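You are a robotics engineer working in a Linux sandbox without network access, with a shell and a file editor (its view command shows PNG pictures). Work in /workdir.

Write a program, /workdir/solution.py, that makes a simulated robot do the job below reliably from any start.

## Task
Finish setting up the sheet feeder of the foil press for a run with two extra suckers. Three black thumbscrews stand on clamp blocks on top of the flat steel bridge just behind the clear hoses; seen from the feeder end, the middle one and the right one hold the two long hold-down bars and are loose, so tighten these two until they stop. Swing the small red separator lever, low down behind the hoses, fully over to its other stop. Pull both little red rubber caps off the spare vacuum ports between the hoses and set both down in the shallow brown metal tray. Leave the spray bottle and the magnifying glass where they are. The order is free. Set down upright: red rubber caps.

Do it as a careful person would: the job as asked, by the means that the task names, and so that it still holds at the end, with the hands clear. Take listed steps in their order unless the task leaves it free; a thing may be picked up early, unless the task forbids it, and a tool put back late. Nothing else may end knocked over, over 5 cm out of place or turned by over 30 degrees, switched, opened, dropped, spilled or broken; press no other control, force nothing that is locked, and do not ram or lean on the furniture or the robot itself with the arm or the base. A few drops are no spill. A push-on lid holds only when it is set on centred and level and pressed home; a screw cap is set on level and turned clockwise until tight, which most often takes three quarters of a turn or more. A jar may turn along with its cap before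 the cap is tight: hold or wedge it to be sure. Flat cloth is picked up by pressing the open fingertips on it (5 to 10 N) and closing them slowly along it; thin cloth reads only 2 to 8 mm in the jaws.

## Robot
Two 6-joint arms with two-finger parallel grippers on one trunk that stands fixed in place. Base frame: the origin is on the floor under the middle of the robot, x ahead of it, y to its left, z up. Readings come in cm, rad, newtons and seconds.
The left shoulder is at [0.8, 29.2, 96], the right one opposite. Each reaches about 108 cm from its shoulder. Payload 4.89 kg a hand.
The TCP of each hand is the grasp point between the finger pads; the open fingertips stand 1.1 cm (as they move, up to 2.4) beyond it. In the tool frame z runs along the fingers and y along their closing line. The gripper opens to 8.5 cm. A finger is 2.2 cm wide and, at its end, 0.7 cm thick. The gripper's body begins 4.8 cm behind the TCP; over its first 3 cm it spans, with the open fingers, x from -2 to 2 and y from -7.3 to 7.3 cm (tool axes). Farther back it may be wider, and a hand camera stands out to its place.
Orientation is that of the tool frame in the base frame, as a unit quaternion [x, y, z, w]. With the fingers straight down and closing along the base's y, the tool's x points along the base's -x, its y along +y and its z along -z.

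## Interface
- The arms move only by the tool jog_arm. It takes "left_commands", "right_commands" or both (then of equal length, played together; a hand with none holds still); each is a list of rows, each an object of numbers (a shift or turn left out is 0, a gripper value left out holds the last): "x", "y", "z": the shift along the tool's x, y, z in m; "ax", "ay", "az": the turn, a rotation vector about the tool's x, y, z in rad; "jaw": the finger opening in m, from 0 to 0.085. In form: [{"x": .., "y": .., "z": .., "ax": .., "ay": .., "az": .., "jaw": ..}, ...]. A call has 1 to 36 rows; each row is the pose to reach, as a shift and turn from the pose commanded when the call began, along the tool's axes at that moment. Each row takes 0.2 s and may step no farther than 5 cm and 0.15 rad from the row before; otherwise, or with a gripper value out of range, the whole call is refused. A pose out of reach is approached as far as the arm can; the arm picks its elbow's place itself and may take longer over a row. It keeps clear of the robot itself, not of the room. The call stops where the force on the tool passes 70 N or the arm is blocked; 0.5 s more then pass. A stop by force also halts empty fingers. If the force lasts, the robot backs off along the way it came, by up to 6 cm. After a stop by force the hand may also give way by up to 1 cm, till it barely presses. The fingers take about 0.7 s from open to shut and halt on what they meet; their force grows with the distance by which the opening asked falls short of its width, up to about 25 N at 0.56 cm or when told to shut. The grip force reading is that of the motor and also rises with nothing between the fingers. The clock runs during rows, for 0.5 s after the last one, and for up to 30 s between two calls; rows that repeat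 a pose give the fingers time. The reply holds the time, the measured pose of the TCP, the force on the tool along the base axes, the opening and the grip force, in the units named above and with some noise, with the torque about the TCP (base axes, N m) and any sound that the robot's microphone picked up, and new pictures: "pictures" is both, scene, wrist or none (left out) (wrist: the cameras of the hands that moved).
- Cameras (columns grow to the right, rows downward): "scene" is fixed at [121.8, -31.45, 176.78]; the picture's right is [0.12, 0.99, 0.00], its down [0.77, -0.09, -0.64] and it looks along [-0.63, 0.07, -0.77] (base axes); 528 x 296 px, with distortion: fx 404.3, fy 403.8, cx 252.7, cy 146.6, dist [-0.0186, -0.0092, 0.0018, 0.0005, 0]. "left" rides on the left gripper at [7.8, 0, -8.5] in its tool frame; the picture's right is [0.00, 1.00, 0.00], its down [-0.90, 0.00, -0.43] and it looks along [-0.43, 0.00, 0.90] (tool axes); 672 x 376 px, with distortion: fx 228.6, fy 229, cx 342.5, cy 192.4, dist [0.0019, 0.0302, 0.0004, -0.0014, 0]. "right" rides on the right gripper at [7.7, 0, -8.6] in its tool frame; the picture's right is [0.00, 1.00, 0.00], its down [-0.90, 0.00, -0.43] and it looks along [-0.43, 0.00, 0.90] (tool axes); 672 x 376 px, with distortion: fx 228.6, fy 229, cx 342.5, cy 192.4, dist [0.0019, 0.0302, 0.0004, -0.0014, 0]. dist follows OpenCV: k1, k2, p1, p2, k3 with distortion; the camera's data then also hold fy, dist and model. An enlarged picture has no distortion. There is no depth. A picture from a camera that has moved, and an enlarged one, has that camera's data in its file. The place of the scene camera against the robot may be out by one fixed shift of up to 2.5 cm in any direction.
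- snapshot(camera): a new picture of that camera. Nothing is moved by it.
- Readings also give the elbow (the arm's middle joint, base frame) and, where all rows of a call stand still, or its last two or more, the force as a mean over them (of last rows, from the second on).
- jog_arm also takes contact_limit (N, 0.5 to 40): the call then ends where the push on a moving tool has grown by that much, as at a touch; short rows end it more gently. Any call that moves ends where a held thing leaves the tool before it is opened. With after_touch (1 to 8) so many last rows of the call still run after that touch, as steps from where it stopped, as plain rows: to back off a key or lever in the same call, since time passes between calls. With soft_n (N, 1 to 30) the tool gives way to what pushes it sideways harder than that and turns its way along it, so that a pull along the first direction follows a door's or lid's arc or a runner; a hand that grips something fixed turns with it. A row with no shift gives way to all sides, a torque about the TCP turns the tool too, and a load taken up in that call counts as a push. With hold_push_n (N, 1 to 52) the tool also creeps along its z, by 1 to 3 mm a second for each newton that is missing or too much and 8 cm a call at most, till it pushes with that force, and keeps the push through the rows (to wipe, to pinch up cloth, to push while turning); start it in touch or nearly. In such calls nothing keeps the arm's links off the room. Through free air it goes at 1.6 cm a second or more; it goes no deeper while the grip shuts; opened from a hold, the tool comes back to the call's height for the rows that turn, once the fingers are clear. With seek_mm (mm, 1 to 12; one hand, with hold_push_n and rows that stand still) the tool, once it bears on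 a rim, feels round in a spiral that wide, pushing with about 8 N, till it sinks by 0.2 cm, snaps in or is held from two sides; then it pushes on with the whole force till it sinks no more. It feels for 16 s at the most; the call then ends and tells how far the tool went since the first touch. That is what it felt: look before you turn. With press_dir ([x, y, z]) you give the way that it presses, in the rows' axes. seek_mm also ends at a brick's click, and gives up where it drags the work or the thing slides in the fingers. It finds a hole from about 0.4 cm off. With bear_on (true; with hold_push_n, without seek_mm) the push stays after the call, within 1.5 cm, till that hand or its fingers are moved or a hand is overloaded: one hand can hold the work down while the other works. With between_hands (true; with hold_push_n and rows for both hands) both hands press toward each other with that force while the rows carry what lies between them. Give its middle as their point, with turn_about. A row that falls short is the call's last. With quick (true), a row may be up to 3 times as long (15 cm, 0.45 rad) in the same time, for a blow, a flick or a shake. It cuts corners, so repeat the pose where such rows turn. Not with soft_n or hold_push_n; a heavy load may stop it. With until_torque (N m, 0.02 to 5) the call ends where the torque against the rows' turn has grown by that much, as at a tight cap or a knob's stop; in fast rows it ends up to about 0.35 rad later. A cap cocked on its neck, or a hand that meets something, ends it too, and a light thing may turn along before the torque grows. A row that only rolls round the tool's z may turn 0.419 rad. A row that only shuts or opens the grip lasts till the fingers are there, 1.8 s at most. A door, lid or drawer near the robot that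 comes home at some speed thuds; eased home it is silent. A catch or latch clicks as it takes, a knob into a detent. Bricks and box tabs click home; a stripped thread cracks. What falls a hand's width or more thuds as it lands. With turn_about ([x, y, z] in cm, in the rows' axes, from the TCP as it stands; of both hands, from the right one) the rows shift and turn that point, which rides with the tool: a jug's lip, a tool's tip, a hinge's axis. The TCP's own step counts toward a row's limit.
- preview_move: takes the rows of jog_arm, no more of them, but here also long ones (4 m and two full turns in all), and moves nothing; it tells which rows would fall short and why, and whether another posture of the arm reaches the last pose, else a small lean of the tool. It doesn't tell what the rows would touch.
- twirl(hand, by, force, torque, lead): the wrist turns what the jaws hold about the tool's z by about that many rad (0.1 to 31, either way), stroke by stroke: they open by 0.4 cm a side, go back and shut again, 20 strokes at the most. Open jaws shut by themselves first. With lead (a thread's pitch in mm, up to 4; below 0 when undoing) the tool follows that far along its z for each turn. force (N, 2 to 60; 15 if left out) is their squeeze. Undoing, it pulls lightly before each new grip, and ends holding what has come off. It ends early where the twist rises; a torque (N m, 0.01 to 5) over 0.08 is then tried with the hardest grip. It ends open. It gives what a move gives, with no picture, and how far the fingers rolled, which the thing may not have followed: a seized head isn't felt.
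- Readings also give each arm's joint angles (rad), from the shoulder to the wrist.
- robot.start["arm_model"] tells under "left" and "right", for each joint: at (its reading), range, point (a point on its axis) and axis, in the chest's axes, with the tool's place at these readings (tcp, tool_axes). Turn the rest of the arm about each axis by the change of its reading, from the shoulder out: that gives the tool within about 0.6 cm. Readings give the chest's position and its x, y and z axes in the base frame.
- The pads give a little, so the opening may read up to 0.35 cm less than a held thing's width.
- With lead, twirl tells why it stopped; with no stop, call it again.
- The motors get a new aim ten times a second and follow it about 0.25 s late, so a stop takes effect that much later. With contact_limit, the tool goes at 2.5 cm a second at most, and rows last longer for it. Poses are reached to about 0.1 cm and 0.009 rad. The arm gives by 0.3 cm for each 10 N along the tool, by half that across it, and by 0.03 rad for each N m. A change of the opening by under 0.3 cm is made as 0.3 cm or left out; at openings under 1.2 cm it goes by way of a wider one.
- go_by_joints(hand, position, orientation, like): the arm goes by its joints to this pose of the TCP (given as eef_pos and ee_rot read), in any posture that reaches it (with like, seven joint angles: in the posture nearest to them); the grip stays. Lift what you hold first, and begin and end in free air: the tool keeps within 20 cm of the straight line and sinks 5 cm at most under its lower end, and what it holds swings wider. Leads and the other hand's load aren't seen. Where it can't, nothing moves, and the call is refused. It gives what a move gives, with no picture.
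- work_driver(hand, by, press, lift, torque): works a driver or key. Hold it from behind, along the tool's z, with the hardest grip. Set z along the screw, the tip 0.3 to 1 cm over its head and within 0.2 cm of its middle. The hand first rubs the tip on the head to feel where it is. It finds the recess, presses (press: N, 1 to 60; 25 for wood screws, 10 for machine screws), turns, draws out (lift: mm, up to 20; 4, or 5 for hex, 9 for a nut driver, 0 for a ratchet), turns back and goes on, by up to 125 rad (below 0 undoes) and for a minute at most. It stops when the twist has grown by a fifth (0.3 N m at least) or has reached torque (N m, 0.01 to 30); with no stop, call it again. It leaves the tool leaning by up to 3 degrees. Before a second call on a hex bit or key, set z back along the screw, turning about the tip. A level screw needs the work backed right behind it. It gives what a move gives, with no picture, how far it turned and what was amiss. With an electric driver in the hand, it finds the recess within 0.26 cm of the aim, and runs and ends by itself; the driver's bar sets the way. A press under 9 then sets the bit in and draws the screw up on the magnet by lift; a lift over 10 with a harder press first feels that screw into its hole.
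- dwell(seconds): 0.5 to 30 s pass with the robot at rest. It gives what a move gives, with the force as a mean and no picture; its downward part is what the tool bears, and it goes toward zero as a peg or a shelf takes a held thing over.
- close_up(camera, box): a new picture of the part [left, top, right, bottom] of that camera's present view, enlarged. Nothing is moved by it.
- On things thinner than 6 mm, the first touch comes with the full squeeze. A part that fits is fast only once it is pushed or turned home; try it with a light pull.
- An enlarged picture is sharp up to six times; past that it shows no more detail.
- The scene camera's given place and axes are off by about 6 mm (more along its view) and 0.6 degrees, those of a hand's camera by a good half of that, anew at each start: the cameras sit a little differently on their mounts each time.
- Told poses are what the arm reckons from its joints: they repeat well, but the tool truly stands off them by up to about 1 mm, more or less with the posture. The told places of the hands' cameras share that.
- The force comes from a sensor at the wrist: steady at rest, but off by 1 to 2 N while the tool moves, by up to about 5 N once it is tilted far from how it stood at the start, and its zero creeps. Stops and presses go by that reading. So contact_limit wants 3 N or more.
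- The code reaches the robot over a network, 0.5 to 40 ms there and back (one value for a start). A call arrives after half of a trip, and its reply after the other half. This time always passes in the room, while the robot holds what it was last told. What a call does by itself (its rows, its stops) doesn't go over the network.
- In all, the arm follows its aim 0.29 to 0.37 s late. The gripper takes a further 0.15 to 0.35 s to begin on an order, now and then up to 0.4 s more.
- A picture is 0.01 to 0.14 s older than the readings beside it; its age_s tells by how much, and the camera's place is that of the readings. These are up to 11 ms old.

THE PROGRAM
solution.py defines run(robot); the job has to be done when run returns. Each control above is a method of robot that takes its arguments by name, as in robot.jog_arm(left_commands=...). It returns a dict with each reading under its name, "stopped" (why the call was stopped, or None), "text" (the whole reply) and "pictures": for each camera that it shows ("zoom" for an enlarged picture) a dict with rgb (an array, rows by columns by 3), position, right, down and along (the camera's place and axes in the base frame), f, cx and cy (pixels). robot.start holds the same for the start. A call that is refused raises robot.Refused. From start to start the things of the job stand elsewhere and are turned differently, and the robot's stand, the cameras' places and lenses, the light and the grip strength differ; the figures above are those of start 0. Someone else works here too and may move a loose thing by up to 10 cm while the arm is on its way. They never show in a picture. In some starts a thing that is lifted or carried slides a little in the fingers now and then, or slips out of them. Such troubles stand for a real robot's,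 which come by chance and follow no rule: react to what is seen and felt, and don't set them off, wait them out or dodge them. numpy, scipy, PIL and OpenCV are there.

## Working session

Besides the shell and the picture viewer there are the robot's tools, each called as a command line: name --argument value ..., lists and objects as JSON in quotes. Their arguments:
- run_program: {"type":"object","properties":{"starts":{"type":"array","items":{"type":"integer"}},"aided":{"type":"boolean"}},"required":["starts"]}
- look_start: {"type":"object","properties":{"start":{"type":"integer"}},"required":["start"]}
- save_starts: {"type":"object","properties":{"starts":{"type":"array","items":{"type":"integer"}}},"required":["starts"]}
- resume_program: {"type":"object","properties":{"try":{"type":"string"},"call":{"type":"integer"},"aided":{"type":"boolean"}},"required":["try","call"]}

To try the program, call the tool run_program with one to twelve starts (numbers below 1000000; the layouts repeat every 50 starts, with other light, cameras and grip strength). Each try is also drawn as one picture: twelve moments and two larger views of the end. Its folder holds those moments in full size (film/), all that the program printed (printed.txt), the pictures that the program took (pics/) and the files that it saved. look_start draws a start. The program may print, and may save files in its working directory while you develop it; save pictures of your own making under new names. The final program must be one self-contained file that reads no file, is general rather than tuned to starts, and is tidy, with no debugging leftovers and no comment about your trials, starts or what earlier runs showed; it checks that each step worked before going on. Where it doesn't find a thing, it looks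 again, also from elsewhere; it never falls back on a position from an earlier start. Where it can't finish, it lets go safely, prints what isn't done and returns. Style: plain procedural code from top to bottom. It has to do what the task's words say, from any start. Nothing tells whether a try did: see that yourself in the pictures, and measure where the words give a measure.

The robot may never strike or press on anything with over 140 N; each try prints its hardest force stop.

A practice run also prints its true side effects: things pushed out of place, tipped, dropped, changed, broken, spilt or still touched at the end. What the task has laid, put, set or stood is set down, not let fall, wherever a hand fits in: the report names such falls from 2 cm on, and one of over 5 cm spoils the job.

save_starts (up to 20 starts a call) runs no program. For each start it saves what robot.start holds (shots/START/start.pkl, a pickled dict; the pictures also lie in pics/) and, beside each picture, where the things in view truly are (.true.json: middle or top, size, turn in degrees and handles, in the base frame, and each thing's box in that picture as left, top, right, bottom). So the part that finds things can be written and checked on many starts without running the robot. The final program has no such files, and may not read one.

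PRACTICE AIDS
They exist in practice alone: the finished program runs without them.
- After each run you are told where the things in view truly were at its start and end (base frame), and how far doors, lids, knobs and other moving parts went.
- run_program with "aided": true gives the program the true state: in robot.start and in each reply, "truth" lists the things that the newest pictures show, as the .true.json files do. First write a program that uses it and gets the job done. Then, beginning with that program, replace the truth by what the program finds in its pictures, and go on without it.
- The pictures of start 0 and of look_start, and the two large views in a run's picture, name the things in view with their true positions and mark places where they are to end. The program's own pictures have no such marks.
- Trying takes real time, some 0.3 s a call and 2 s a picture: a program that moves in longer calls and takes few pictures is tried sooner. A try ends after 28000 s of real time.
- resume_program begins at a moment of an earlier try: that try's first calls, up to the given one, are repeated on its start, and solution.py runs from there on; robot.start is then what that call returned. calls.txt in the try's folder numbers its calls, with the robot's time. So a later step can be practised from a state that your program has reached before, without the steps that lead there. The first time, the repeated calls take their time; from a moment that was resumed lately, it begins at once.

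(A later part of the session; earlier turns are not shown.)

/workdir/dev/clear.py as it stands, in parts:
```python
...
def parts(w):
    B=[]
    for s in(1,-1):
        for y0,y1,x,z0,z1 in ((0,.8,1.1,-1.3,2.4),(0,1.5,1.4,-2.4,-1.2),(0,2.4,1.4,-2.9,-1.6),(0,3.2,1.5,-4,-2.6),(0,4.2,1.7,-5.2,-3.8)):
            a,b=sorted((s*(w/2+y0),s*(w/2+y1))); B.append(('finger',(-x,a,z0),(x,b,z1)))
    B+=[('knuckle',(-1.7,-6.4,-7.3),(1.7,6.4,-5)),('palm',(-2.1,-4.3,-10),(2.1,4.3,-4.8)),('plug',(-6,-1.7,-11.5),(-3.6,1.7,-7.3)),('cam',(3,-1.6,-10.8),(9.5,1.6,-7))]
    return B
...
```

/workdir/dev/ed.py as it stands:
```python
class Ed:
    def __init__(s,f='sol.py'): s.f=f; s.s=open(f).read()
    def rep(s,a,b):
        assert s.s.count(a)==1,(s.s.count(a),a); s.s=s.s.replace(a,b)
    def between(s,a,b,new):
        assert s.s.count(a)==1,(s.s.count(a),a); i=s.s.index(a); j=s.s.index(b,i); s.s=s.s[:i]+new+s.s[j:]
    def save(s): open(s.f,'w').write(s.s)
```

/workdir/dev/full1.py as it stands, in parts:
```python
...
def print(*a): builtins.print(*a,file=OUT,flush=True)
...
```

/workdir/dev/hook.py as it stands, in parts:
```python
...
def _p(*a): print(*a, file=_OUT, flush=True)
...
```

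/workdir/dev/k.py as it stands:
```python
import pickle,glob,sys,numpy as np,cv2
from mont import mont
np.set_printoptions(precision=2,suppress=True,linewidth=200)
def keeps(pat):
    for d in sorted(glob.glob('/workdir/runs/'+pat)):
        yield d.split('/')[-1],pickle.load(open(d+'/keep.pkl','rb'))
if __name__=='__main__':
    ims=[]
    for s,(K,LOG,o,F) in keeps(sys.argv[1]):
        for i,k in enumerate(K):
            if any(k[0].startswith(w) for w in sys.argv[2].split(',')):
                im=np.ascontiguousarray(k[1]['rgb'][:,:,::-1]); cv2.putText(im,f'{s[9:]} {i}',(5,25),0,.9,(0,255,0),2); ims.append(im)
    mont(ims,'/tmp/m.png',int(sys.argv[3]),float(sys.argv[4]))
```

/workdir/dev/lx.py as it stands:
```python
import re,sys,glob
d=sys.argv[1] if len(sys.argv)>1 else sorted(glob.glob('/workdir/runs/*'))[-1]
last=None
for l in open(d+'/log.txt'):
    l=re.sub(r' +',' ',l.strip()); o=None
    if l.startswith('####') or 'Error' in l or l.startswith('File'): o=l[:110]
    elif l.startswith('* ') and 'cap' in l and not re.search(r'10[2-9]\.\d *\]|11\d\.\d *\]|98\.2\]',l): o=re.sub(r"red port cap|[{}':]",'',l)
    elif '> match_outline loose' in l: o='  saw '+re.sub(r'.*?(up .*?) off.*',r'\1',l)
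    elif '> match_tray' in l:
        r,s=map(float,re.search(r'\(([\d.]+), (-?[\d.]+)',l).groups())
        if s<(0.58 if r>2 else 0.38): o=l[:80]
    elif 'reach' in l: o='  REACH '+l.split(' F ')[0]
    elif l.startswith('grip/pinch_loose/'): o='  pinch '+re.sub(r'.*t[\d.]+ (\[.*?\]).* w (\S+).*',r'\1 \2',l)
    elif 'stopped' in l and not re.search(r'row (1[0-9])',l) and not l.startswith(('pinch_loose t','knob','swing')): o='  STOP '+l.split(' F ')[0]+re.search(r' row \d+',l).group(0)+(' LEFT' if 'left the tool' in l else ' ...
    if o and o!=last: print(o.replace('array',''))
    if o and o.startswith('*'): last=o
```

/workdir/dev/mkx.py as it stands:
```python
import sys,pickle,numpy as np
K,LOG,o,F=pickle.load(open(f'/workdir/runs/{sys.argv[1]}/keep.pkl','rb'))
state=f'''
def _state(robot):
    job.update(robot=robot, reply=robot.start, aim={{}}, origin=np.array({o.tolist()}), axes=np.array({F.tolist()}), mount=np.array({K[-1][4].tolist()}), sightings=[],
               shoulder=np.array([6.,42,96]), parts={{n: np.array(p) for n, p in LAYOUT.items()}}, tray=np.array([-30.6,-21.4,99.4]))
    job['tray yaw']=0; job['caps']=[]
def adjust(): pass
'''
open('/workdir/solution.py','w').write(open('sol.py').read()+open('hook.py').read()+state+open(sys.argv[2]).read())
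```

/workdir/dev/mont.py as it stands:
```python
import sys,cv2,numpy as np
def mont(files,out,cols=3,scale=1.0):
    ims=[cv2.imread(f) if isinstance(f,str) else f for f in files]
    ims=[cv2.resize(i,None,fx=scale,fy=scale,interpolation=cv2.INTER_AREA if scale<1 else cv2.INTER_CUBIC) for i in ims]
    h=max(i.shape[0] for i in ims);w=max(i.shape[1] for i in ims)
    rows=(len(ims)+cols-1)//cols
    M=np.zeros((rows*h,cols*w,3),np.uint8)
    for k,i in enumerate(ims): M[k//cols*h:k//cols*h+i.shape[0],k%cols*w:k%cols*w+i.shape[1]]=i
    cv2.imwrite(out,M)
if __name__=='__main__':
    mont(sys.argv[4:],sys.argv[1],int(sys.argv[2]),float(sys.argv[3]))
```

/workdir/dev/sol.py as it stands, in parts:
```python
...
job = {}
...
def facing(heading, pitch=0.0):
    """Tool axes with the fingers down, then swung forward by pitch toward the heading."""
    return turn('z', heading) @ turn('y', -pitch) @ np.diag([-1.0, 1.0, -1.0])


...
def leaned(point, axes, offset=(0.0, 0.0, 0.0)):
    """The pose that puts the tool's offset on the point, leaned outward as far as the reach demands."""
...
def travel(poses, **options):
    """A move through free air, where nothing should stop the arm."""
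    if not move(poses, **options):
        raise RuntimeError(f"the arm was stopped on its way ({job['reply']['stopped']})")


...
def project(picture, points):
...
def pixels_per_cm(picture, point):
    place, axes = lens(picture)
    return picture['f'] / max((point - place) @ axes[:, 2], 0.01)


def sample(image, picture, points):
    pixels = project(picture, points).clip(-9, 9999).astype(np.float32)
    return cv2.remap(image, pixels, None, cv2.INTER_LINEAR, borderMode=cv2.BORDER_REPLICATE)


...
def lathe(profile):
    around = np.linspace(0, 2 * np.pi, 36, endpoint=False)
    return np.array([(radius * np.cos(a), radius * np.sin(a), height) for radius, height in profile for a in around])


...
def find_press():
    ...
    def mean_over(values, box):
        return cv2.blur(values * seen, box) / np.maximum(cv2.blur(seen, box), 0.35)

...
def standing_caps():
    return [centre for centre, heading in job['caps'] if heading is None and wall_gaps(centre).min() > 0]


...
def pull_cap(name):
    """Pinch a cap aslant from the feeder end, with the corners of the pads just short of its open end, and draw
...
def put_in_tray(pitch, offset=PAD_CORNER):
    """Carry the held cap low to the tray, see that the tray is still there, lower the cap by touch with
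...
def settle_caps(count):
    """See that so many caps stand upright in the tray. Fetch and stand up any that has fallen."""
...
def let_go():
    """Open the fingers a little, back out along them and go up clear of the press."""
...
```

```bash
cd /workdir/dev; for d in 2251 2302 2488 2583 2418 2527; do echo == $d; grep '> match_outline sight' ../runs/026_start$d/log.txt | awk '{for(i=1;i<=NF;i++) if($i=="off" && $(i-1)<0.6) print}' | cut -c18-140; done; python k.py '026_start2[2345][058][1238]' 'zoom enlarge/sight/sight_from/tight' 5 0.38
```

```text
== 2251
 sight/measure_parts at [-15.6    4.75  98.2 ] #0 0.55 off [0.65 0.28] 0.1s
 sight/sight_from/tighten at [-0.02 10.48 97.03] #0 0.48 off [0.05 0.06] 0.1s
 sight/sight_from/tighten at [-0.01  0.02 97.16] #0 0.28 off [ 0.   -0.08] 0.2s
 sight/sight_from/tighten at [-0.01  0.02 97.16] #0 0.45 off [-0.02 -0.06] 0.1s
== 2302
 sight/sight_from/tighten at [-0.02 10.49 97.07] #0 0.56 off [0.14 0.03] 0.1s
 sight/sight_from/tighten at [-0.01  0.02 97.16] #0 0.29 off [ 0.06 -0.03] 0.1s
 sight/sight_from/tighten at [-0.01  0.02 97.16] #0 0.45 off [ 0.06 -0.02] 0.1s
== 2488
 sight/sight_from/tighten at [ 0.02 -0.   97.18] #0 0.26 off [0.08 0.08] 0.1s
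 sight/sight_from/tighten at [ 0.02 -0.   97.18] #0 0.44 off [ 0.   -0.03] 0.0s
== 2583
 sight/sight_from/tighten at [-0.02 10.5  97.05] #0 0.52 off [0.   0.08] 0.1s
 sight/sight_from/tighten at [ 0.02 -0.   97.18] #0 0.28 off [-0.05 -0.06] 0.1s
 sight/sight_from/tighten at [ 0.02 -0.   97.18] #0 0.46 off [-0.03 -0.03] 0.1s
== 2418
 sight/measure_parts at [-15.6    4.75  98.2 ] #0 0.55 off [0.17 0.3 ] 0.1s
 sight/sight_from/tighten at [ 0.01 10.51 97.09] #0 0.51 off [0.06 0.1 ] 0.1s
 sight/sight_from/tighten at [ 0.04 -0.01 97.18] #0 0.31 off [0.02 0.05] 0.0s
== 2527
 sight/sight_from/tighten at [-0.02 10.51 97.07] #0 0.39 off [0.   0.09] 0.1s
 sight/sight_from/tighten at [ 0.03 -0.01 97.18] #0 0.37 off [ 0.03 -0.02] 0.1s
```

View /tmp/m.png

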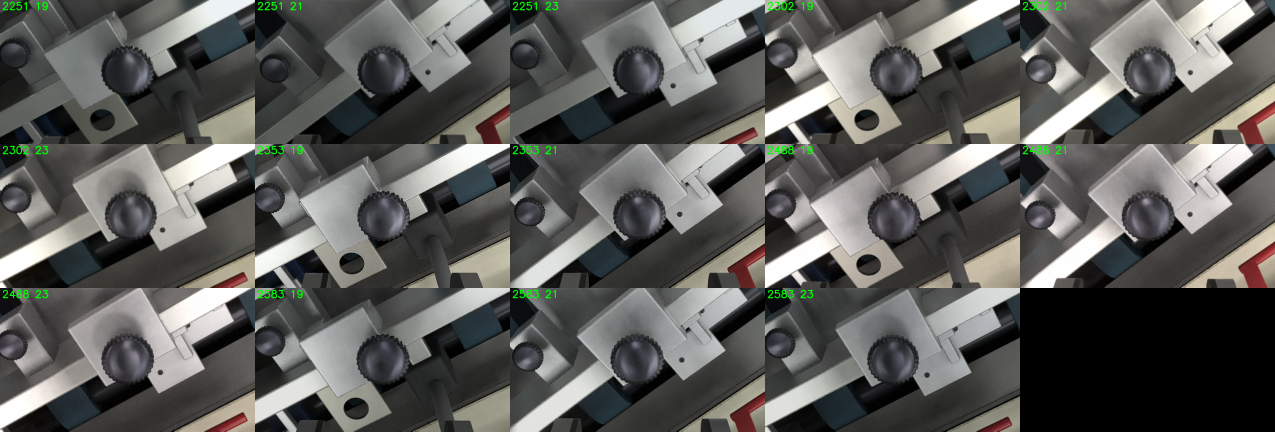

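```bash
cd /workdir/dev; for d in 016_start1206 017_start1206; do echo == $d; python lx.py ../runs/$d | head -30; grep -n "left the\|left t" ../runs/$d/log.txt | cut -c1-200; cat ../runs/$d/printed.txt; done; grep -l "left t" ../runs/*/log.txt ../runs/*/calls.txt 2>/dev/null
```

```text
== 016_start1206
105:put_in_tray          t160.2 [-25.67  -3.79 103.99] F [ 0.4 -1.1  0.1] T [0.11 0.09 0.07] w 0.0 16.0 heard: thud stopped in row 4 (left hand): the held thing left the tool; the commanded pose is no
Not done: stand both caps in the tray
== 017_start1206
  saw up 0.77 lie 0.42 flip 0.40 at [-28.42 -24.05 99.9 ] #0 0.77
  saw up 0.77 lie 0.41 flip 0.40 at [-28.4 -24.05 99.9 ] #0 0.77
  saw up 0.77 lie 0.40 flip 0.40 at [-28.55 -20.37 99.9 ] #0 0.77
All done.
../runs/011_start321/log.txt
../runs/016_start1206/log.txt
../runs/019_start1100/log.txt
../runs/021_start1422/log.txt
../runs/023_start1100/log.txt
../runs/024_start1100/log.txtTraceback (most recent call last):
  File "/workdir/dev/lx.py", line 10, in <module>
    r,s=map(float,re.search(r'\(([\d.]+), (-?[\d.]+)',l).groups())
                  ^^^^^^^^^^^^^^^^^^^^^^^^^^^^^^^^^^^^^^^^^^^^^
AttributeError: 'NoneType' object has no attribute 'groups'
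```

```bash
cd /workdir/dev; grep -n "left the tool\|thud" ../runs/016_start1206/calls.txt | cut -c1-200; grep -n " 16[0-3]\.[0-9]" ../runs/016_start1206/calls.txt | cut -c1-160; cat > x5.py <<'E'
def _run(robot):
    _state(robot)
    put_in_tray(42); settle_caps(1); _p('#### standing',standing_caps())
    pitch=pull_cap('left cap'); put_in_tray(pitch); settle_caps(2); _p('#### standing',standing_caps())
    let_go()
E
python mkx.py 016_start1206 x5.py
```

```text
99:99 160.2 s jog_arm
100:100 161.8 s jog_arm
101:101 163.3 s jog_arm
```

resume_program --try "016_start1206" --call 99 --aided true

```text
start 1206: the program ran to its end; ended at 327 s after 80 calls; force stops 0; side effects: none; picture: runs/027_start1206/film.png
truly, at the start (base frame, cm): near left bar thumbscrew middle [62.7, 71.1, 96.8], turned to 60.0 degrees (shut 0.0, open 120.0); red separator lever middle [64.7, 56.9, 92.6], turned to 0.0 degrees (shut 0.0, open 40.0); near right bar thumbscrew middle [70.1, 63.7, 96.9], turned to 60.0 degrees (shut 0.0, open 120.0); right red port cap middle [55.7, 56.1, 98.2], turned -46.0 degrees; shallow parts tray top [63.6, 26.9, 99.4], turned -45.0 degrees; left red port cap middle [50.7, 61.1, 98.2], turned -46.0 degrees; spray bottle middle [61.6, 6.6, 101.5], turned 15.0 degrees; magnifying glass middle [75.0, -5.7, 88.9], turned -40.0 degrees; spray bottle trigger middle [58.0, 5.6, 110.5], turned to -0.0 degrees (shut 0.0, open 20.0); middle sucker hose middle [55.1, 59.0, 102.2]; right sucker hose middle [62.5, 51.4, 101.6]; left sucker hose middle [48.2, 66.0, 101.2]; main vacuum hose middle [73.1, 45.6, 101.3]; grey sensor cable middle [47.1, 75.2, 99.1]; shallow parts tray middle [63.6, 26.9, 99.7], turned -45.0 degrees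; sucker carriage middle [55.6, 57.9, 90.2], slid to -0.0 (shut 0.0, open 5.0)
truly, at the end (base frame, cm): near left bar thumbscrew middle [62.7, 71.1, 96.8], turned to -0.0 degrees (shut 0.0, open 120.0); red separator lever middle [65.4, 57.6, 92.2], turned to 40.0 degrees (shut 0.0, open 40.0); near right bar thumbscrew middle [70.1, 63.7, 96.9], turned to -0.0 degrees (shut 0.0, open 120.0); right red port cap middle [65.4, 27.3, 100.2], turned 125.0 degrees; shallow parts tray top [63.6, 26.8, 99.4], turned -45.0 degrees; left red port cap middle [61.8, 26.9, 100.2], turned -124.0 degrees; spray bottle middle [61.6, 6.6, 101.5], turned 15.0 degrees; magnifying glass middle [75.0, -5.7, 88.9], turned -40.0 degrees; shallow parts tray middle [63.6, 26.8, 99.7], turned -45.0 degrees; main vacuum hose middle [73.1, 45.6, 101.3]; right sucker hose middle [62.5, 51.4, 101.6]; spray bottle trigger middle [58.0, 5.6, 110.5], turned to -0.0 degrees (shut 0.0, open 20.0); middle sucker hose middle [55.1, 59.0, 102.2]; air blast knob middle [83.3, 36.9, 94.2], turned to 0.0 degrees (shut -120.0, open 120.0); sheet gap knob middle [81.5, 51.5, 97.3], turned to 0.0 degrees (shut 0.0, open 180.0); left sucker hose middle [48.2, 66.0, 101.2]
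truly, parts that move: near left bar thumbscrew turns from 0 (shut) to 120 (open) degrees: 60 at the start, -0 to 60 on the way, -0 at the end; red separator lever turns from 0 (shut) to 40 (open) degrees: 0 at the start, 0 to 40 on the way, 40 at the end; near right bar thumbscrew turns from 0 (shut) to 120 (open) degrees: 60 at the start, -0 to 60 on the way, -0 at the end; spray bottle trigger turns from 0 (shut) to 20 (open) degrees: -0 at the start, -0 to -0 on the way, -0 at the end; sucker carriage slides from 0 (shut) to 50 (open) mm: -0 at the start, -0 to -0 on the way, -0 at the end; sucker bar slides from 0 (shut) to 8 (open) mm: -0.2 at the start, -0.2 to -0.2 on the way, -0.2 at the end; pile table slides from 0 (shut) to -100 (open) mm: -0 at the start, -0 to -0 on the way, -0 at the end; middle strap thumbscrew turns from 0 (shut) to 120 (open) degrees: 0 at the start, 0 to 0 on the way, 0 at the end
```

```bash
cd /workdir/dev; python lx.py
```

```text
* right  [-26.4 -0.6 87.6] tilt 91, yaw -82.0
  saw up 0.51 lie 0.58 flip 0.54 at [-26.38 -0.76 87.5 ] #16 0.58
  pinch [-25.32 -0.83 89.72] 1.48
  pinch [-25.32 -0.83 89.72] 1.18
  pinch [-25.32 -0.83 89.72] 1.04
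* right  [-28.9 -23.2 100. ] tilt 90, yaw -45.0
  saw up 0.53 lie 0.76 flip 0.69 at [-28.91 -23.42 99.9 ] #10 0.76
  pinch [-28.89 -22.83 102. ] 1.48
  pinch [-28.89 -22.83 102. ] 1.15
  pinch [-28.89 -22.83 102. ] 1.07
* right  [-29. -22.4 100.2] tilt 1, yaw 125.0
  saw up 0.77 lie 0.40 flip 0.39 at [-28.95 -22.54 99.9 ] #0 0.77
#### standing [([-28.99, -22.46, 100.12])]
* left  [-31.8 -20.1 100.2] tilt 1, yaw -124.0
  saw up 0.77 lie 0.40 flip 0.39 at [-28.94 -22.53 99.9 ] #0 0.77
  saw up 0.77 lie 0.40 flip 0.40 at [-31.86 -20.29 99.9 ] #0 0.77
#### standing [([-29. , -22.45, 100.12]), ([-31.87, -20.24, 100.12])]
```

```bash
cd /workdir/dev; cat ../runs/02[67]*/log.txt ../runs/01[67]*/log.txt | grep -E "^(put_in_tray|clear_of_hoses)" | sed -E 's/.* w ([0-9.]+) ([0-9.]+).*/\1 \2/' | awk '$1<1.7 && $1>0.5' | sort -k2 -n | sed -n '1,3p;$p'; python -m pyflakes sol.py 2>&1 | head; awk '{ if (length($0)>124) print NR": "length($0) }' sol.py | tr '\n' ' '; python - <<'E'
import ast,re
s=open('sol.py').read(); t=ast.parse(s)
names=[n.name for n in t.body if isinstance(n,ast.FunctionDef)]+[n.targets[0].id for n in t.body if isinstance(n,ast.Assign)]
print([(n,len(re.findall(r'\b'+n+r'\b',s))) for n in names if len(re.findall(r'\b'+n+r'\b',s))<2])
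E
```

```text
1.04 18.4
1.04 18.9
1.04 19.1
1.08 41.1
python3.13: No module named pyflakes
298: 126 334: 125 427: 133 429: 125 438: 127 576: 133 636: 125 802: 130 [('run', 1)]
```

```bash
cd /workdir/dev; awk '{ if (length($0)>120) print NR": "$0 }' sol.py
```

```text
31: OVER_PILE = np.array([(-27.4, 90.5, 0.6), (-22.5, 90.35, 0.25), (-18.7, 92.0, 0.5), (-16.2, 90.0, 0.9), (-17.2, 96.0, 0.6),
298:         points = np.dstack(np.broadcast_arrays(stands[:, :1] + cos * x - sin * y, stands[:, 1:2] + sin * x + cos * y, height))
334:         misses = [(project(picture, job['parts'][name]) - pixel) / scale for name, picture, pixel, scale in job['sightings']]
393:     for place, heading in (((45, 30), 0), ((38, 55), 45), ((55, 5), 0), ((20, 60), 90), ((58, 45), 20), ((55, -10), -30)):
427:         rims = np.array([np.roll(ends, half_x, 0), np.roll(ends, -half_x, 0), np.roll(sides, half_y, 1), np.roll(sides, -half_y, 1)])
429:         scores = (rims.mean(0) + rims.min(0)) / 2 + mean_over(0.2 * brown - edges.sum(2), (2 * half_y - 14, 2 * half_x - 14))
438:     red = sample(picture['rgb'][..., 0], picture, centre + lathe([(radius, 0.5) for radius in (0.15, 0.25, 0.35, 0.42)])[None])
450:         if (point[:2] < low).any() or (point[:2] > high).any() or not 0.3 < area / pixels_per_cm(picture, point) ** 2 < 5.0:
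576:     travel([gate, leaned((1, -1, 108), facing(100)), leaned((-1, 0, 116), facing(100)), leaned((-10, 0, 118), facing(90))], step=2.0)
636:     """A place on the tray's floor, within reach and away from the walls, where the hand spares the caps that stand there."""
683:     the cap's offset in the tool, and the lesser of two margins: of the pads over the cap and of the hand to the rods."""
802:     left_over.update({'lever': 'swing the lever over', 'right cap': 'pull off the right cap', 'left cap': 'pull off the left cap',
```

```bash
cd /workdir/dev; python - <<'E'
from ed import Ed
e=Ed()
e.rep('''OVER_PILE = np.array([(-27.4, 90.5, 0.6), (-22.5, 90.35, 0.25), (-18.7, 92.0, 0.5), (-16.2, 90.0, 0.9), (-17.2, 96.0, 0.6),
                      (-16.0, 100.0, 0.9), (-16.0, 103.0, 0.9), (-16.0, 106.0, 0.9)])
''','''OVER_PILE = np.array([(-27.4, 90.5, 0.6), (-22.5, 90.35, 0.25), (-18.7, 92.0, 0.5), (-16.2, 90.0, 0.9),
                      (-17.2, 96.0, 0.6), (-16.0, 100.0, 0.9), (-16.0, 103.0, 0.9), (-16.0, 106.0, 0.9)])
''')
e.rep('''        points = np.dstack(np.broadcast_arrays(stands[:, :1] + cos * x - sin * y, stands[:, 1:2] + sin * x + cos * y, height))
''','''        x, y = stands[:, :1] + cos * x - sin * y, stands[:, 1:2] + sin * x + cos * y
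        points = np.dstack(np.broadcast_arrays(x, y, height))
''')
e.rep('''        misses = [(project(picture, job['parts'][name]) - pixel) / scale for name, picture, pixel, scale in job['sightings']]
''','''        misses = [(project(picture, job['parts'][name]) - pixel) / scale
                  for name, picture, pixel, scale in job['sightings']]
''')
e.rep('''def find_press():
    for place, heading in (((45, 30), 0), ((38, 55), 45), ((55, 5), 0), ((20, 60), 90), ((58, 45), 20), ((55, -10), -30)):
''','''def find_press():
    """Look down from one place around the robot after another until the feeder is seen, then measure its parts."""
    for *place, heading in ((45, 30, 0), (38, 55, 45), (55, 5, 0), (20, 60, 90), (58, 45, 20), (55, -10, -30)):
''')
e.rep('''        rims = np.array([np.roll(ends, half_x, 0), np.roll(ends, -half_x, 0), np.roll(sides, half_y, 1), np.roll(sides, -half_y, 1)])
''','''        rims = np.array([np.roll(ends, half_x, 0), np.roll(ends, -half_x, 0),
                         np.roll(sides, half_y, 1), np.roll(sides, -half_y, 1)])
''')
e.rep('''        scores = (rims.mean(0) + rims.min(0)) / 2 + mean_over(0.2 * brown - edges.sum(2), (2 * half_y - 14, 2 * half_x - 14))
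''','''        floor = mean_over(0.2 * brown - edges.sum(2), (2 * half_y - 14, 2 * half_x - 14))
        scores = (rims.mean(0) + rims.min(0)) / 2 + floor
''')
e.rep('''    red = sample(picture['rgb'][..., 0], picture, centre + lathe([(radius, 0.5) for radius in (0.15, 0.25, 0.35, 0.42)])[None])
''','''    rings = lathe([(radius, 0.5) for radius in (0.15, 0.25, 0.35, 0.42)])
    red = sample(picture['rgb'][..., 0], picture, centre + rings[None])
''')
e.rep('''        if (point[:2] < low).any() or (point[:2] > high).any() or not 0.3 < area / pixels_per_cm(picture, point) ** 2 < 5.0:
            continue
''','''        inside = (low < point[:2]).all() and (point[:2] < high).all()
        if not inside or not 0.3 < area / pixels_per_cm(picture, point) ** 2 < 5.0:
            continue
''')
e.rep('''    travel([gate, leaned((1, -1, 108), facing(100)), leaned((-1, 0, 116), facing(100)), leaned((-10, 0, 118), facing(90))], step=2.0)
''','''    way_out = (((1, -1, 108), 100), ((-1, 0, 116), 100), ((-10, 0, 118), 90))
    travel([gate] + [leaned(place, facing(heading)) for place, heading in way_out], step=2.0)
''')
e.rep('''"""A place on the tray's floor, within reach and away from the walls, where the hand spares the caps that stand there."""''',
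      '''"""A place on the tray's floor, within reach and off the walls, where the hand spares the standing caps."""''')
e.rep('''    """The pinches within reach for a cap on the pile, with the jaws closing along the rods. Gives for each the pitch,
    the cap's offset in the tool, and the lesser of two margins: of the pads over the cap and of the hand to the rods."""''',
'''    """The pinches within reach for a cap on the pile, with the jaws closing along the rods. Gives for each the
    pitch, the cap's offset in the tool, and the lesser of two margins: pads over the cap, and hand to the rods."""''')
e.rep('''    left_over = {name: f'tighten the {name}' for name in ('middle thumbscrew', 'right thumbscrew')}
    left_over.update({'lever': 'swing the lever over', 'right cap': 'pull off the right cap', 'left cap': 'pull off the left cap',
                      'tray': 'stand both caps in the tray'})
''','''    left_over = {
        'middle thumbscrew': 'tighten the middle thumbscrew',
        'right thumbscrew': 'tighten the right thumbscrew',
        'lever': 'swing the lever over',
        'right cap': 'pull off the right cap',
        'left cap': 'pull off the left cap',
        'tray': 'stand both caps in the tray',
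    }
''')
e.rep("return 0.6 < job['reply']['left_grip_width'] < 1.8","return 0.6 < job['reply']['left_grip_width'] < 1.8 and job['reply']['left_finger_force'] > 3.0")
e.rep("[job['tray yaw']])[0] < 0.28:","[job['tray yaw']])[0] < 0.24:")
e.save()
E
awk '{ if (length($0)>120) print NR": "$0 }' sol.py; python -c "import sol"; sed -n 585,835p sol.py; cat ../runs/026*/log.txt | grep -E "^(pull_cap|grip/pull)" | sed -E 's/.* w ([0-9.]+) ([0-9.]+).*/\1 \2/' | awk '$1<1.6 && $1>0.5' | sort -k2 -n | sed -n '1,3p;$p'
```

```text
    return done


# ---------------------------------------------------------------- the caps

def holds_cap():
    return 0.6 < job['reply']['left_grip_width'] < 1.8 and job['reply']['left_finger_force'] > 3.0


def clear_of_hoses():
    """Bring the held cap to the lane along the feeder end, where the hand is free to turn."""
    move([leaned((LANE, tool_pose()[0][1] - 1.0, 101.0), facing(0, 30), PAD_CORNER)], step=2.5)
    if holds_cap():
        move([leaned((LANE, -9.0, 101.8), facing(-45, 25), PAD_CORNER)], step=2.5)


def pull_cap(name):
    """Pinch a cap aslant from the feeder end, with the corners of the pads just short of its open end, and draw
    it off along its port. Gives the pitch of the hand against the cap, or None if the cap stays on."""
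    port = turn('y', PORT_TILT) @ turn('z', 20 if name == 'left cap' else 0)
    back = -(port @ facing(0, 60))[:, 2]

    def hold(pitch, away=0.0, lift=0.0):
        tool = port @ facing(0, pitch)
        return job['parts'][name] - 0.57 * port[:, 2] - tool @ PAD_CORNER + away * back + lift * UP, tool

    pitch = next((pitch for pitch in range(42, 28, -2) if stretch(*hold(pitch, 4.0)) > SHORTEST_ARM), 28)
    go_over_pile()
    travel([hold(20, 7.0, 3.0)], jaw=1.8)
    pinched = False
    for _ in range(3):
        if not sight_from(name, [hold(pitch, 4.0), hold(pitch - 12, 6.0, 1.0), hold(20, 7.0, 3.0)], step=2.5, jaw=1.8):
            return pitch if pinched else None
        travel([hold(pitch, 3.5)], step=2.5)
        if move([hold(pitch)], step=0.4, contact_limit=12) and grip(0.0) < 1.4 and holds_cap():
            pinched = True
            position, tool = hold(pitch)
            position = position + 1.6 * port[:, 2]
            move([(position, tool)], step=0.2)
            if holds_cap():
                move([(position + 4.0 * back * (1, 1, 0), tool)], step=1.0)
            if holds_cap():
                clear_of_hoses()
                return pitch
        grip(1.8)
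    travel([hold(pitch, 4.0), hold(20, 7.0, 3.0)], step=1.0)
    return None


def tray_hold(spot, pitch, lift, offset=PAD_CORNER):
    """The pose with the tool's offset over a spot, coming from the pile's side as far as the reach allows."""
    for heading in range(-90, -50, 3):
        tool = facing(heading, pitch)
        if stretch(spot + 2.0 * UP - tool @ offset, tool) < LONGEST_ARM:
            break
    return leaned(spot + lift * UP, tool, offset)


def free_spot(pitch):
    """A place on the tray's floor, within reach and off the walls, where the hand spares the standing caps."""
    spots = [job['tray'] + turn('z', job['tray yaw']) @ (x / 2, y / 2, 0.0) for x in range(-5, 6) for y in range(-4, 5)]
    caps, tool = standing_caps(), facing(-75, pitch)
    wanted = job['tray'] + ((-1.0, 2.0, 0.0) if caps else (1.5, -1.0, 0.0))

    def cost(spot):
        crowding = sum(max(0.0, 3.8 - np.linalg.norm((spot - cap)[:2])) + max(0.0, (cap - spot)[1]) for cap in caps)
        too_far = max(0.0, stretch(spot - tool @ PAD_CORNER, tool) - LONGEST_ARM + 1.0)
        return np.linalg.norm(spot - wanted) + 10 * crowding + 3 * too_far

    return min(spots, key=cost)


def put_in_tray(pitch, offset=PAD_CORNER):
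    """Carry the held cap low to the tray, see that the tray is still there, lower the cap by touch with
    the hand at this pitch, and let go."""
    if holds_cap():
        move([tray_hold(free_spot(pitch), 15, 3.0)], step=2.5)
    if holds_cap() and match_tray(look(), job['tray'], 1.0, [job['tray yaw']])[0] < 0.24:
        survey_tray()
        go_over_pile()
        move([tray_hold(free_spot(pitch), 15, 6.0)], step=2.5)
    spot = free_spot(pitch)
    if holds_cap():
        move([tray_hold(spot, pitch, lift, offset) for lift in (3.0, 1.4)], step=1.5)
    if holds_cap():
        move([tray_hold(spot, pitch, -0.8, offset)], step=0.1, contact_limit=3)
    grip(2.2)
    position, tool = tool_pose()
    travel([leaned(position + 3.0 * UP, tool)], step=1.0)


def pinch_loose(centre, tool, offset, run_up):
    """Go down on a loose cap till the fingertips touch the floor, pinch it at this offset in the tool and lift it."""
    position, forward = centre - tool @ offset, tool[:, 2]
    travel([(position - run_up * forward, tool)], step=2.5, jaw=2.5)
    if move([(position - 0.8 * forward, tool)], step=0.5, contact_limit=5):
        move([(position + 0.7 * forward, tool)], step=0.1, contact_limit=3)
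        move([(tool_pose()[0] + 0.1 * UP, tool)], jaw=1.9)
        for width in (1.5, 1.2, 0.0):
            grip(width)
    move([(position - run_up * forward, tool)], step=1.0)
    return holds_cap()


def holds_on_pile(centre):
    """The pinches within reach for a cap on the pile, with the jaws closing along the rods. Gives for each the
    pitch, the cap's offset in the tool, and the lesser of two margins: pads over the cap, and hand to the rods."""
    holds = []
    for pitch in range(-20, 46, 2):
        tool, sin, cos = facing(0, pitch), np.sin(np.radians(pitch)), np.cos(np.radians(pitch))
        if not SHORTEST_ARM < stretch(centre - 2.2 * tool[:, 2], tool) < LONGEST_ARM:
            continue
        for x in np.arange(-1.5, 1.6, 0.1):
            offset = np.array([x, 0.0, PAD_CORNER[2] - (CAP_RADIUS - 0.1 - PAD_CORNER[0] * abs(sin) + x * sin) / cos])
            circles = ((np.insert(OVER_PILE[:, :2], 1, centre[1], axis=1) - centre) @ tool + offset)[:, None, ::2]
            outside = np.maximum(HAND[:, :2] - circles, circles - HAND[:, 2:]).clip(0)
            room = (np.linalg.norm(outside, axis=2).min(1) - OVER_PILE[:, 2]).min()
            holds.append((pitch, offset, min(room, (PAD_CORNER - abs(offset))[::2].min() + 0.35)))
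    return holds


def fetch_from_pile(missed):
    """Search the pile of card for a fallen cap, reach it between the rods and lay it in the tray.
    The pitches that have missed it are kept in the list, so that the next try comes another way."""
    go_over_pile()
    for place in ((LANE, 3, 124), (-32, 6, 122), (-20, 0, 127)):
        caps = loose_caps(look_down(place), PILE_TOP, (-33, -11), (-15, 22))
        if caps:
            break
    else:
        return False
    centre = np.append(caps[0][0][:2], PILE_TOP + CAP_RADIUS)
    holds = [hold for hold in holds_on_pile(centre) if hold[2] > -0.2]
    if not holds:
        return False
    pitch, offset, _ = max(holds, key=lambda hold: hold[2] - 0.15 * sum(abs(hold[0] - other) < 6 for other in missed))
    travel([leaned((-27, centre[1], 114), facing(0, 10))])
    if pinch_loose(centre, facing(0, pitch), offset, 13.0):
        clear_of_hoses()
        put_in_tray(pitch)
    else:
        missed.append(pitch)
    return True


def turn_over(centre, heading):
    """Bring the hand, fingers down, over a place by the tray, and turn it to a heading or as near to that as
    the wrist goes. Gives the tool's axes."""
    middle = bearing_of(tool_pose()[0]) + 12
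    tool = facing(middle + np.clip((heading - middle + 180) % 360 - 180, -166, 166))
    travel([leaned(centre + 13.0 * UP, facing(-45)), leaned(centre + 10.0 * UP, tool)])
    return leaned(centre + 3.0 * UP, tool)[1]


def turn_back(tool):
    above = job['tray'] + (1.0, 0.0, 7.0)
    move([leaned(above, tool), leaned(above, facing(-35))])


def roll_out(centre, heading):
    """Roll a cap out of a corner of the tray, where no finger fits beside it, under the shut fingertips."""
    walls = job['tray yaw'] + 90 * np.argsort(wall_gaps(centre))[:2]
    outward = max(walls, key=lambda wall: abs(np.sin(np.radians(wall - heading))))
    inward = turn('z', outward) @ (-1.0, 0.0, 0.0)
    tool = turn_over(centre, outward)
    position = centre - 0.5 * inward - PAD_CORNER[2] * tool[:, 2]
    travel([(position + 2.2 * UP, tool)], step=1.0, jaw=0.0)
    move([(position, tool)], step=0.1, contact_limit=3)
    position = tool_pose()[0] - 0.12 * UP
    move([(position, tool), (position + 3.2 * inward, tool), (position + 3.2 * inward + 2.0 * UP, tool)], step=0.3)
    turn_back(tool)


def stand_up(centre, heading):
    """Pinch a lying cap from above and tip it up onto its open end. One that lies by a wall, or points
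    away at the end of the reach, is first laid down anew in the free part of the tray."""
    gaps = wall_gaps(centre)
    offset, pitch = (PAD_CORNER[0] + 0.1 - CAP_HEIGHT / 2, 0.0, 2.0), 72
    if gaps.min() < 2.3:
        heading = job['tray yaw'] + 90 * np.argmin(gaps) + (0 if gaps.min() > 0 else 180)
        offset, pitch = (-0.8, 0.0, 2.1), 0
    elif leaned(centre + 3.0 * UP, facing(heading))[1][:, 2] @ turn('z', heading)[:, 0] > 0.1:
        heading, pitch = heading + 180, 0
    tool = turn_over(centre, heading)
    held = pinch_loose(centre, tool, offset, 3.0)
    turn_back(tool)
    if held:
        put_in_tray(pitch, PAD_CORNER if pitch else (offset[0], 0.0, PAD_CORNER[2]))


def settle_caps(count):
    """See that so many caps stand upright in the tray. Fetch and stand up any that has fallen."""
    missed = []
    for _ in range(9):
        if not survey_tray(count) or len(standing_caps()) >= count:
            return
        strays = [cap for cap in job['caps'] if cap[1] is not None or wall_gaps(cap[0]).min() <= 0]
        if strays:
            nearest, next_nearest = np.sort(wall_gaps(strays[0][0]))[:2]
            if nearest > 0 and next_nearest < 1.8:
                roll_out(*strays[0])
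            else:
                stand_up(*strays[0])
        elif not fetch_from_pile(missed):
            return
    survey_tray(count)


# ---------------------------------------------------------------- the job

def let_go():
    """Open the fingers a little, back out along them and go up clear of the press."""
    position, axes = tool_pose()
    if position[2] < 108:
        grip(min(job['reply']['left_grip_width'] + 1.0, 8.5))
        position = position - 5 * axes[:, 2]
        move([(position, axes)], step=1.0)
    move([leaned(np.append(position[:2], max(position[2], 126)), axes)], step=2.5)


def run(robot):
    job.clear()
    job.update(robot=robot, reply=robot.start, aim={}, origin=np.zeros(3), axes=np.eye(3), caps=[],
               shoulder=np.add(robot.start['arm_model']['left']['point'][0], robot.start['chest position']))
    left_over = {
        'middle thumbscrew': 'tighten the middle thumbscrew',
        'right thumbscrew': 'tighten the right thumbscrew',
        'lever': 'swing the lever over',
        'right cap': 'pull off the right cap',
        'left cap': 'pull off the left cap',
        'tray': 'stand both caps in the tray',
    }
    try:
        rise(SAFE_HEIGHT, 'right')
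        rise(SAFE_HEIGHT, 'left')
        travel([((32, -42, SAFE_HEIGHT), facing(0))], hand='right')
        if not find_press():
            raise RuntimeError('the feeder of the press was not found')

        travel([leaned((1, 9, 112), facing(135))], jaw=3.4)
        for name in ('middle thumbscrew', 'right thumbscrew'):
            if tighten(name):
                del left_over[name]
        if swing_lever():
            del left_over['lever']

        travel([leaned((-22, 0, 118), facing(45))])
        if not survey_tray():
            raise RuntimeError('the tray was not found')
        pulled = 0
        for name in ('right cap', 'left cap'):
1.08 15.2
1.08 19.9
1.08 20.1
1.08 41.3
```

```bash
cd /workdir; cp dev/sol.py solution.py; cp dev/sol.py dev/sol_v4.py; tail -16 solution.py; grep -n "open(\|import \|truth\|print(" solution.py
```

```text
        if not survey_tray():
            raise RuntimeError('the tray was not found')
        pulled = 0
        for name in ('right cap', 'left cap'):
            pitch = pull_cap(name)
            if pitch is not None:
                del left_over[name]
                pulled += 1
                put_in_tray(pitch)
                settle_caps(pulled)
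        if len(standing_caps()) == 2:
            del left_over['tray']
    except (RuntimeError, robot.Refused) as trouble:
        print('Stopped early:', trouble)
    let_go()
    print('Not done: ' + '; '.join(left_over.values()) if left_over else 'All done.')
6:import cv2
7:import numpy as np
8:from scipy import ndimage
9:from scipy.optimize import least_squares
10:from scipy.spatial.transform import Rotation
845:        print('Stopped early:', trouble)
847:    print('Not done: ' + '; '.join(left_over.values()) if left_over else 'All done.')
```

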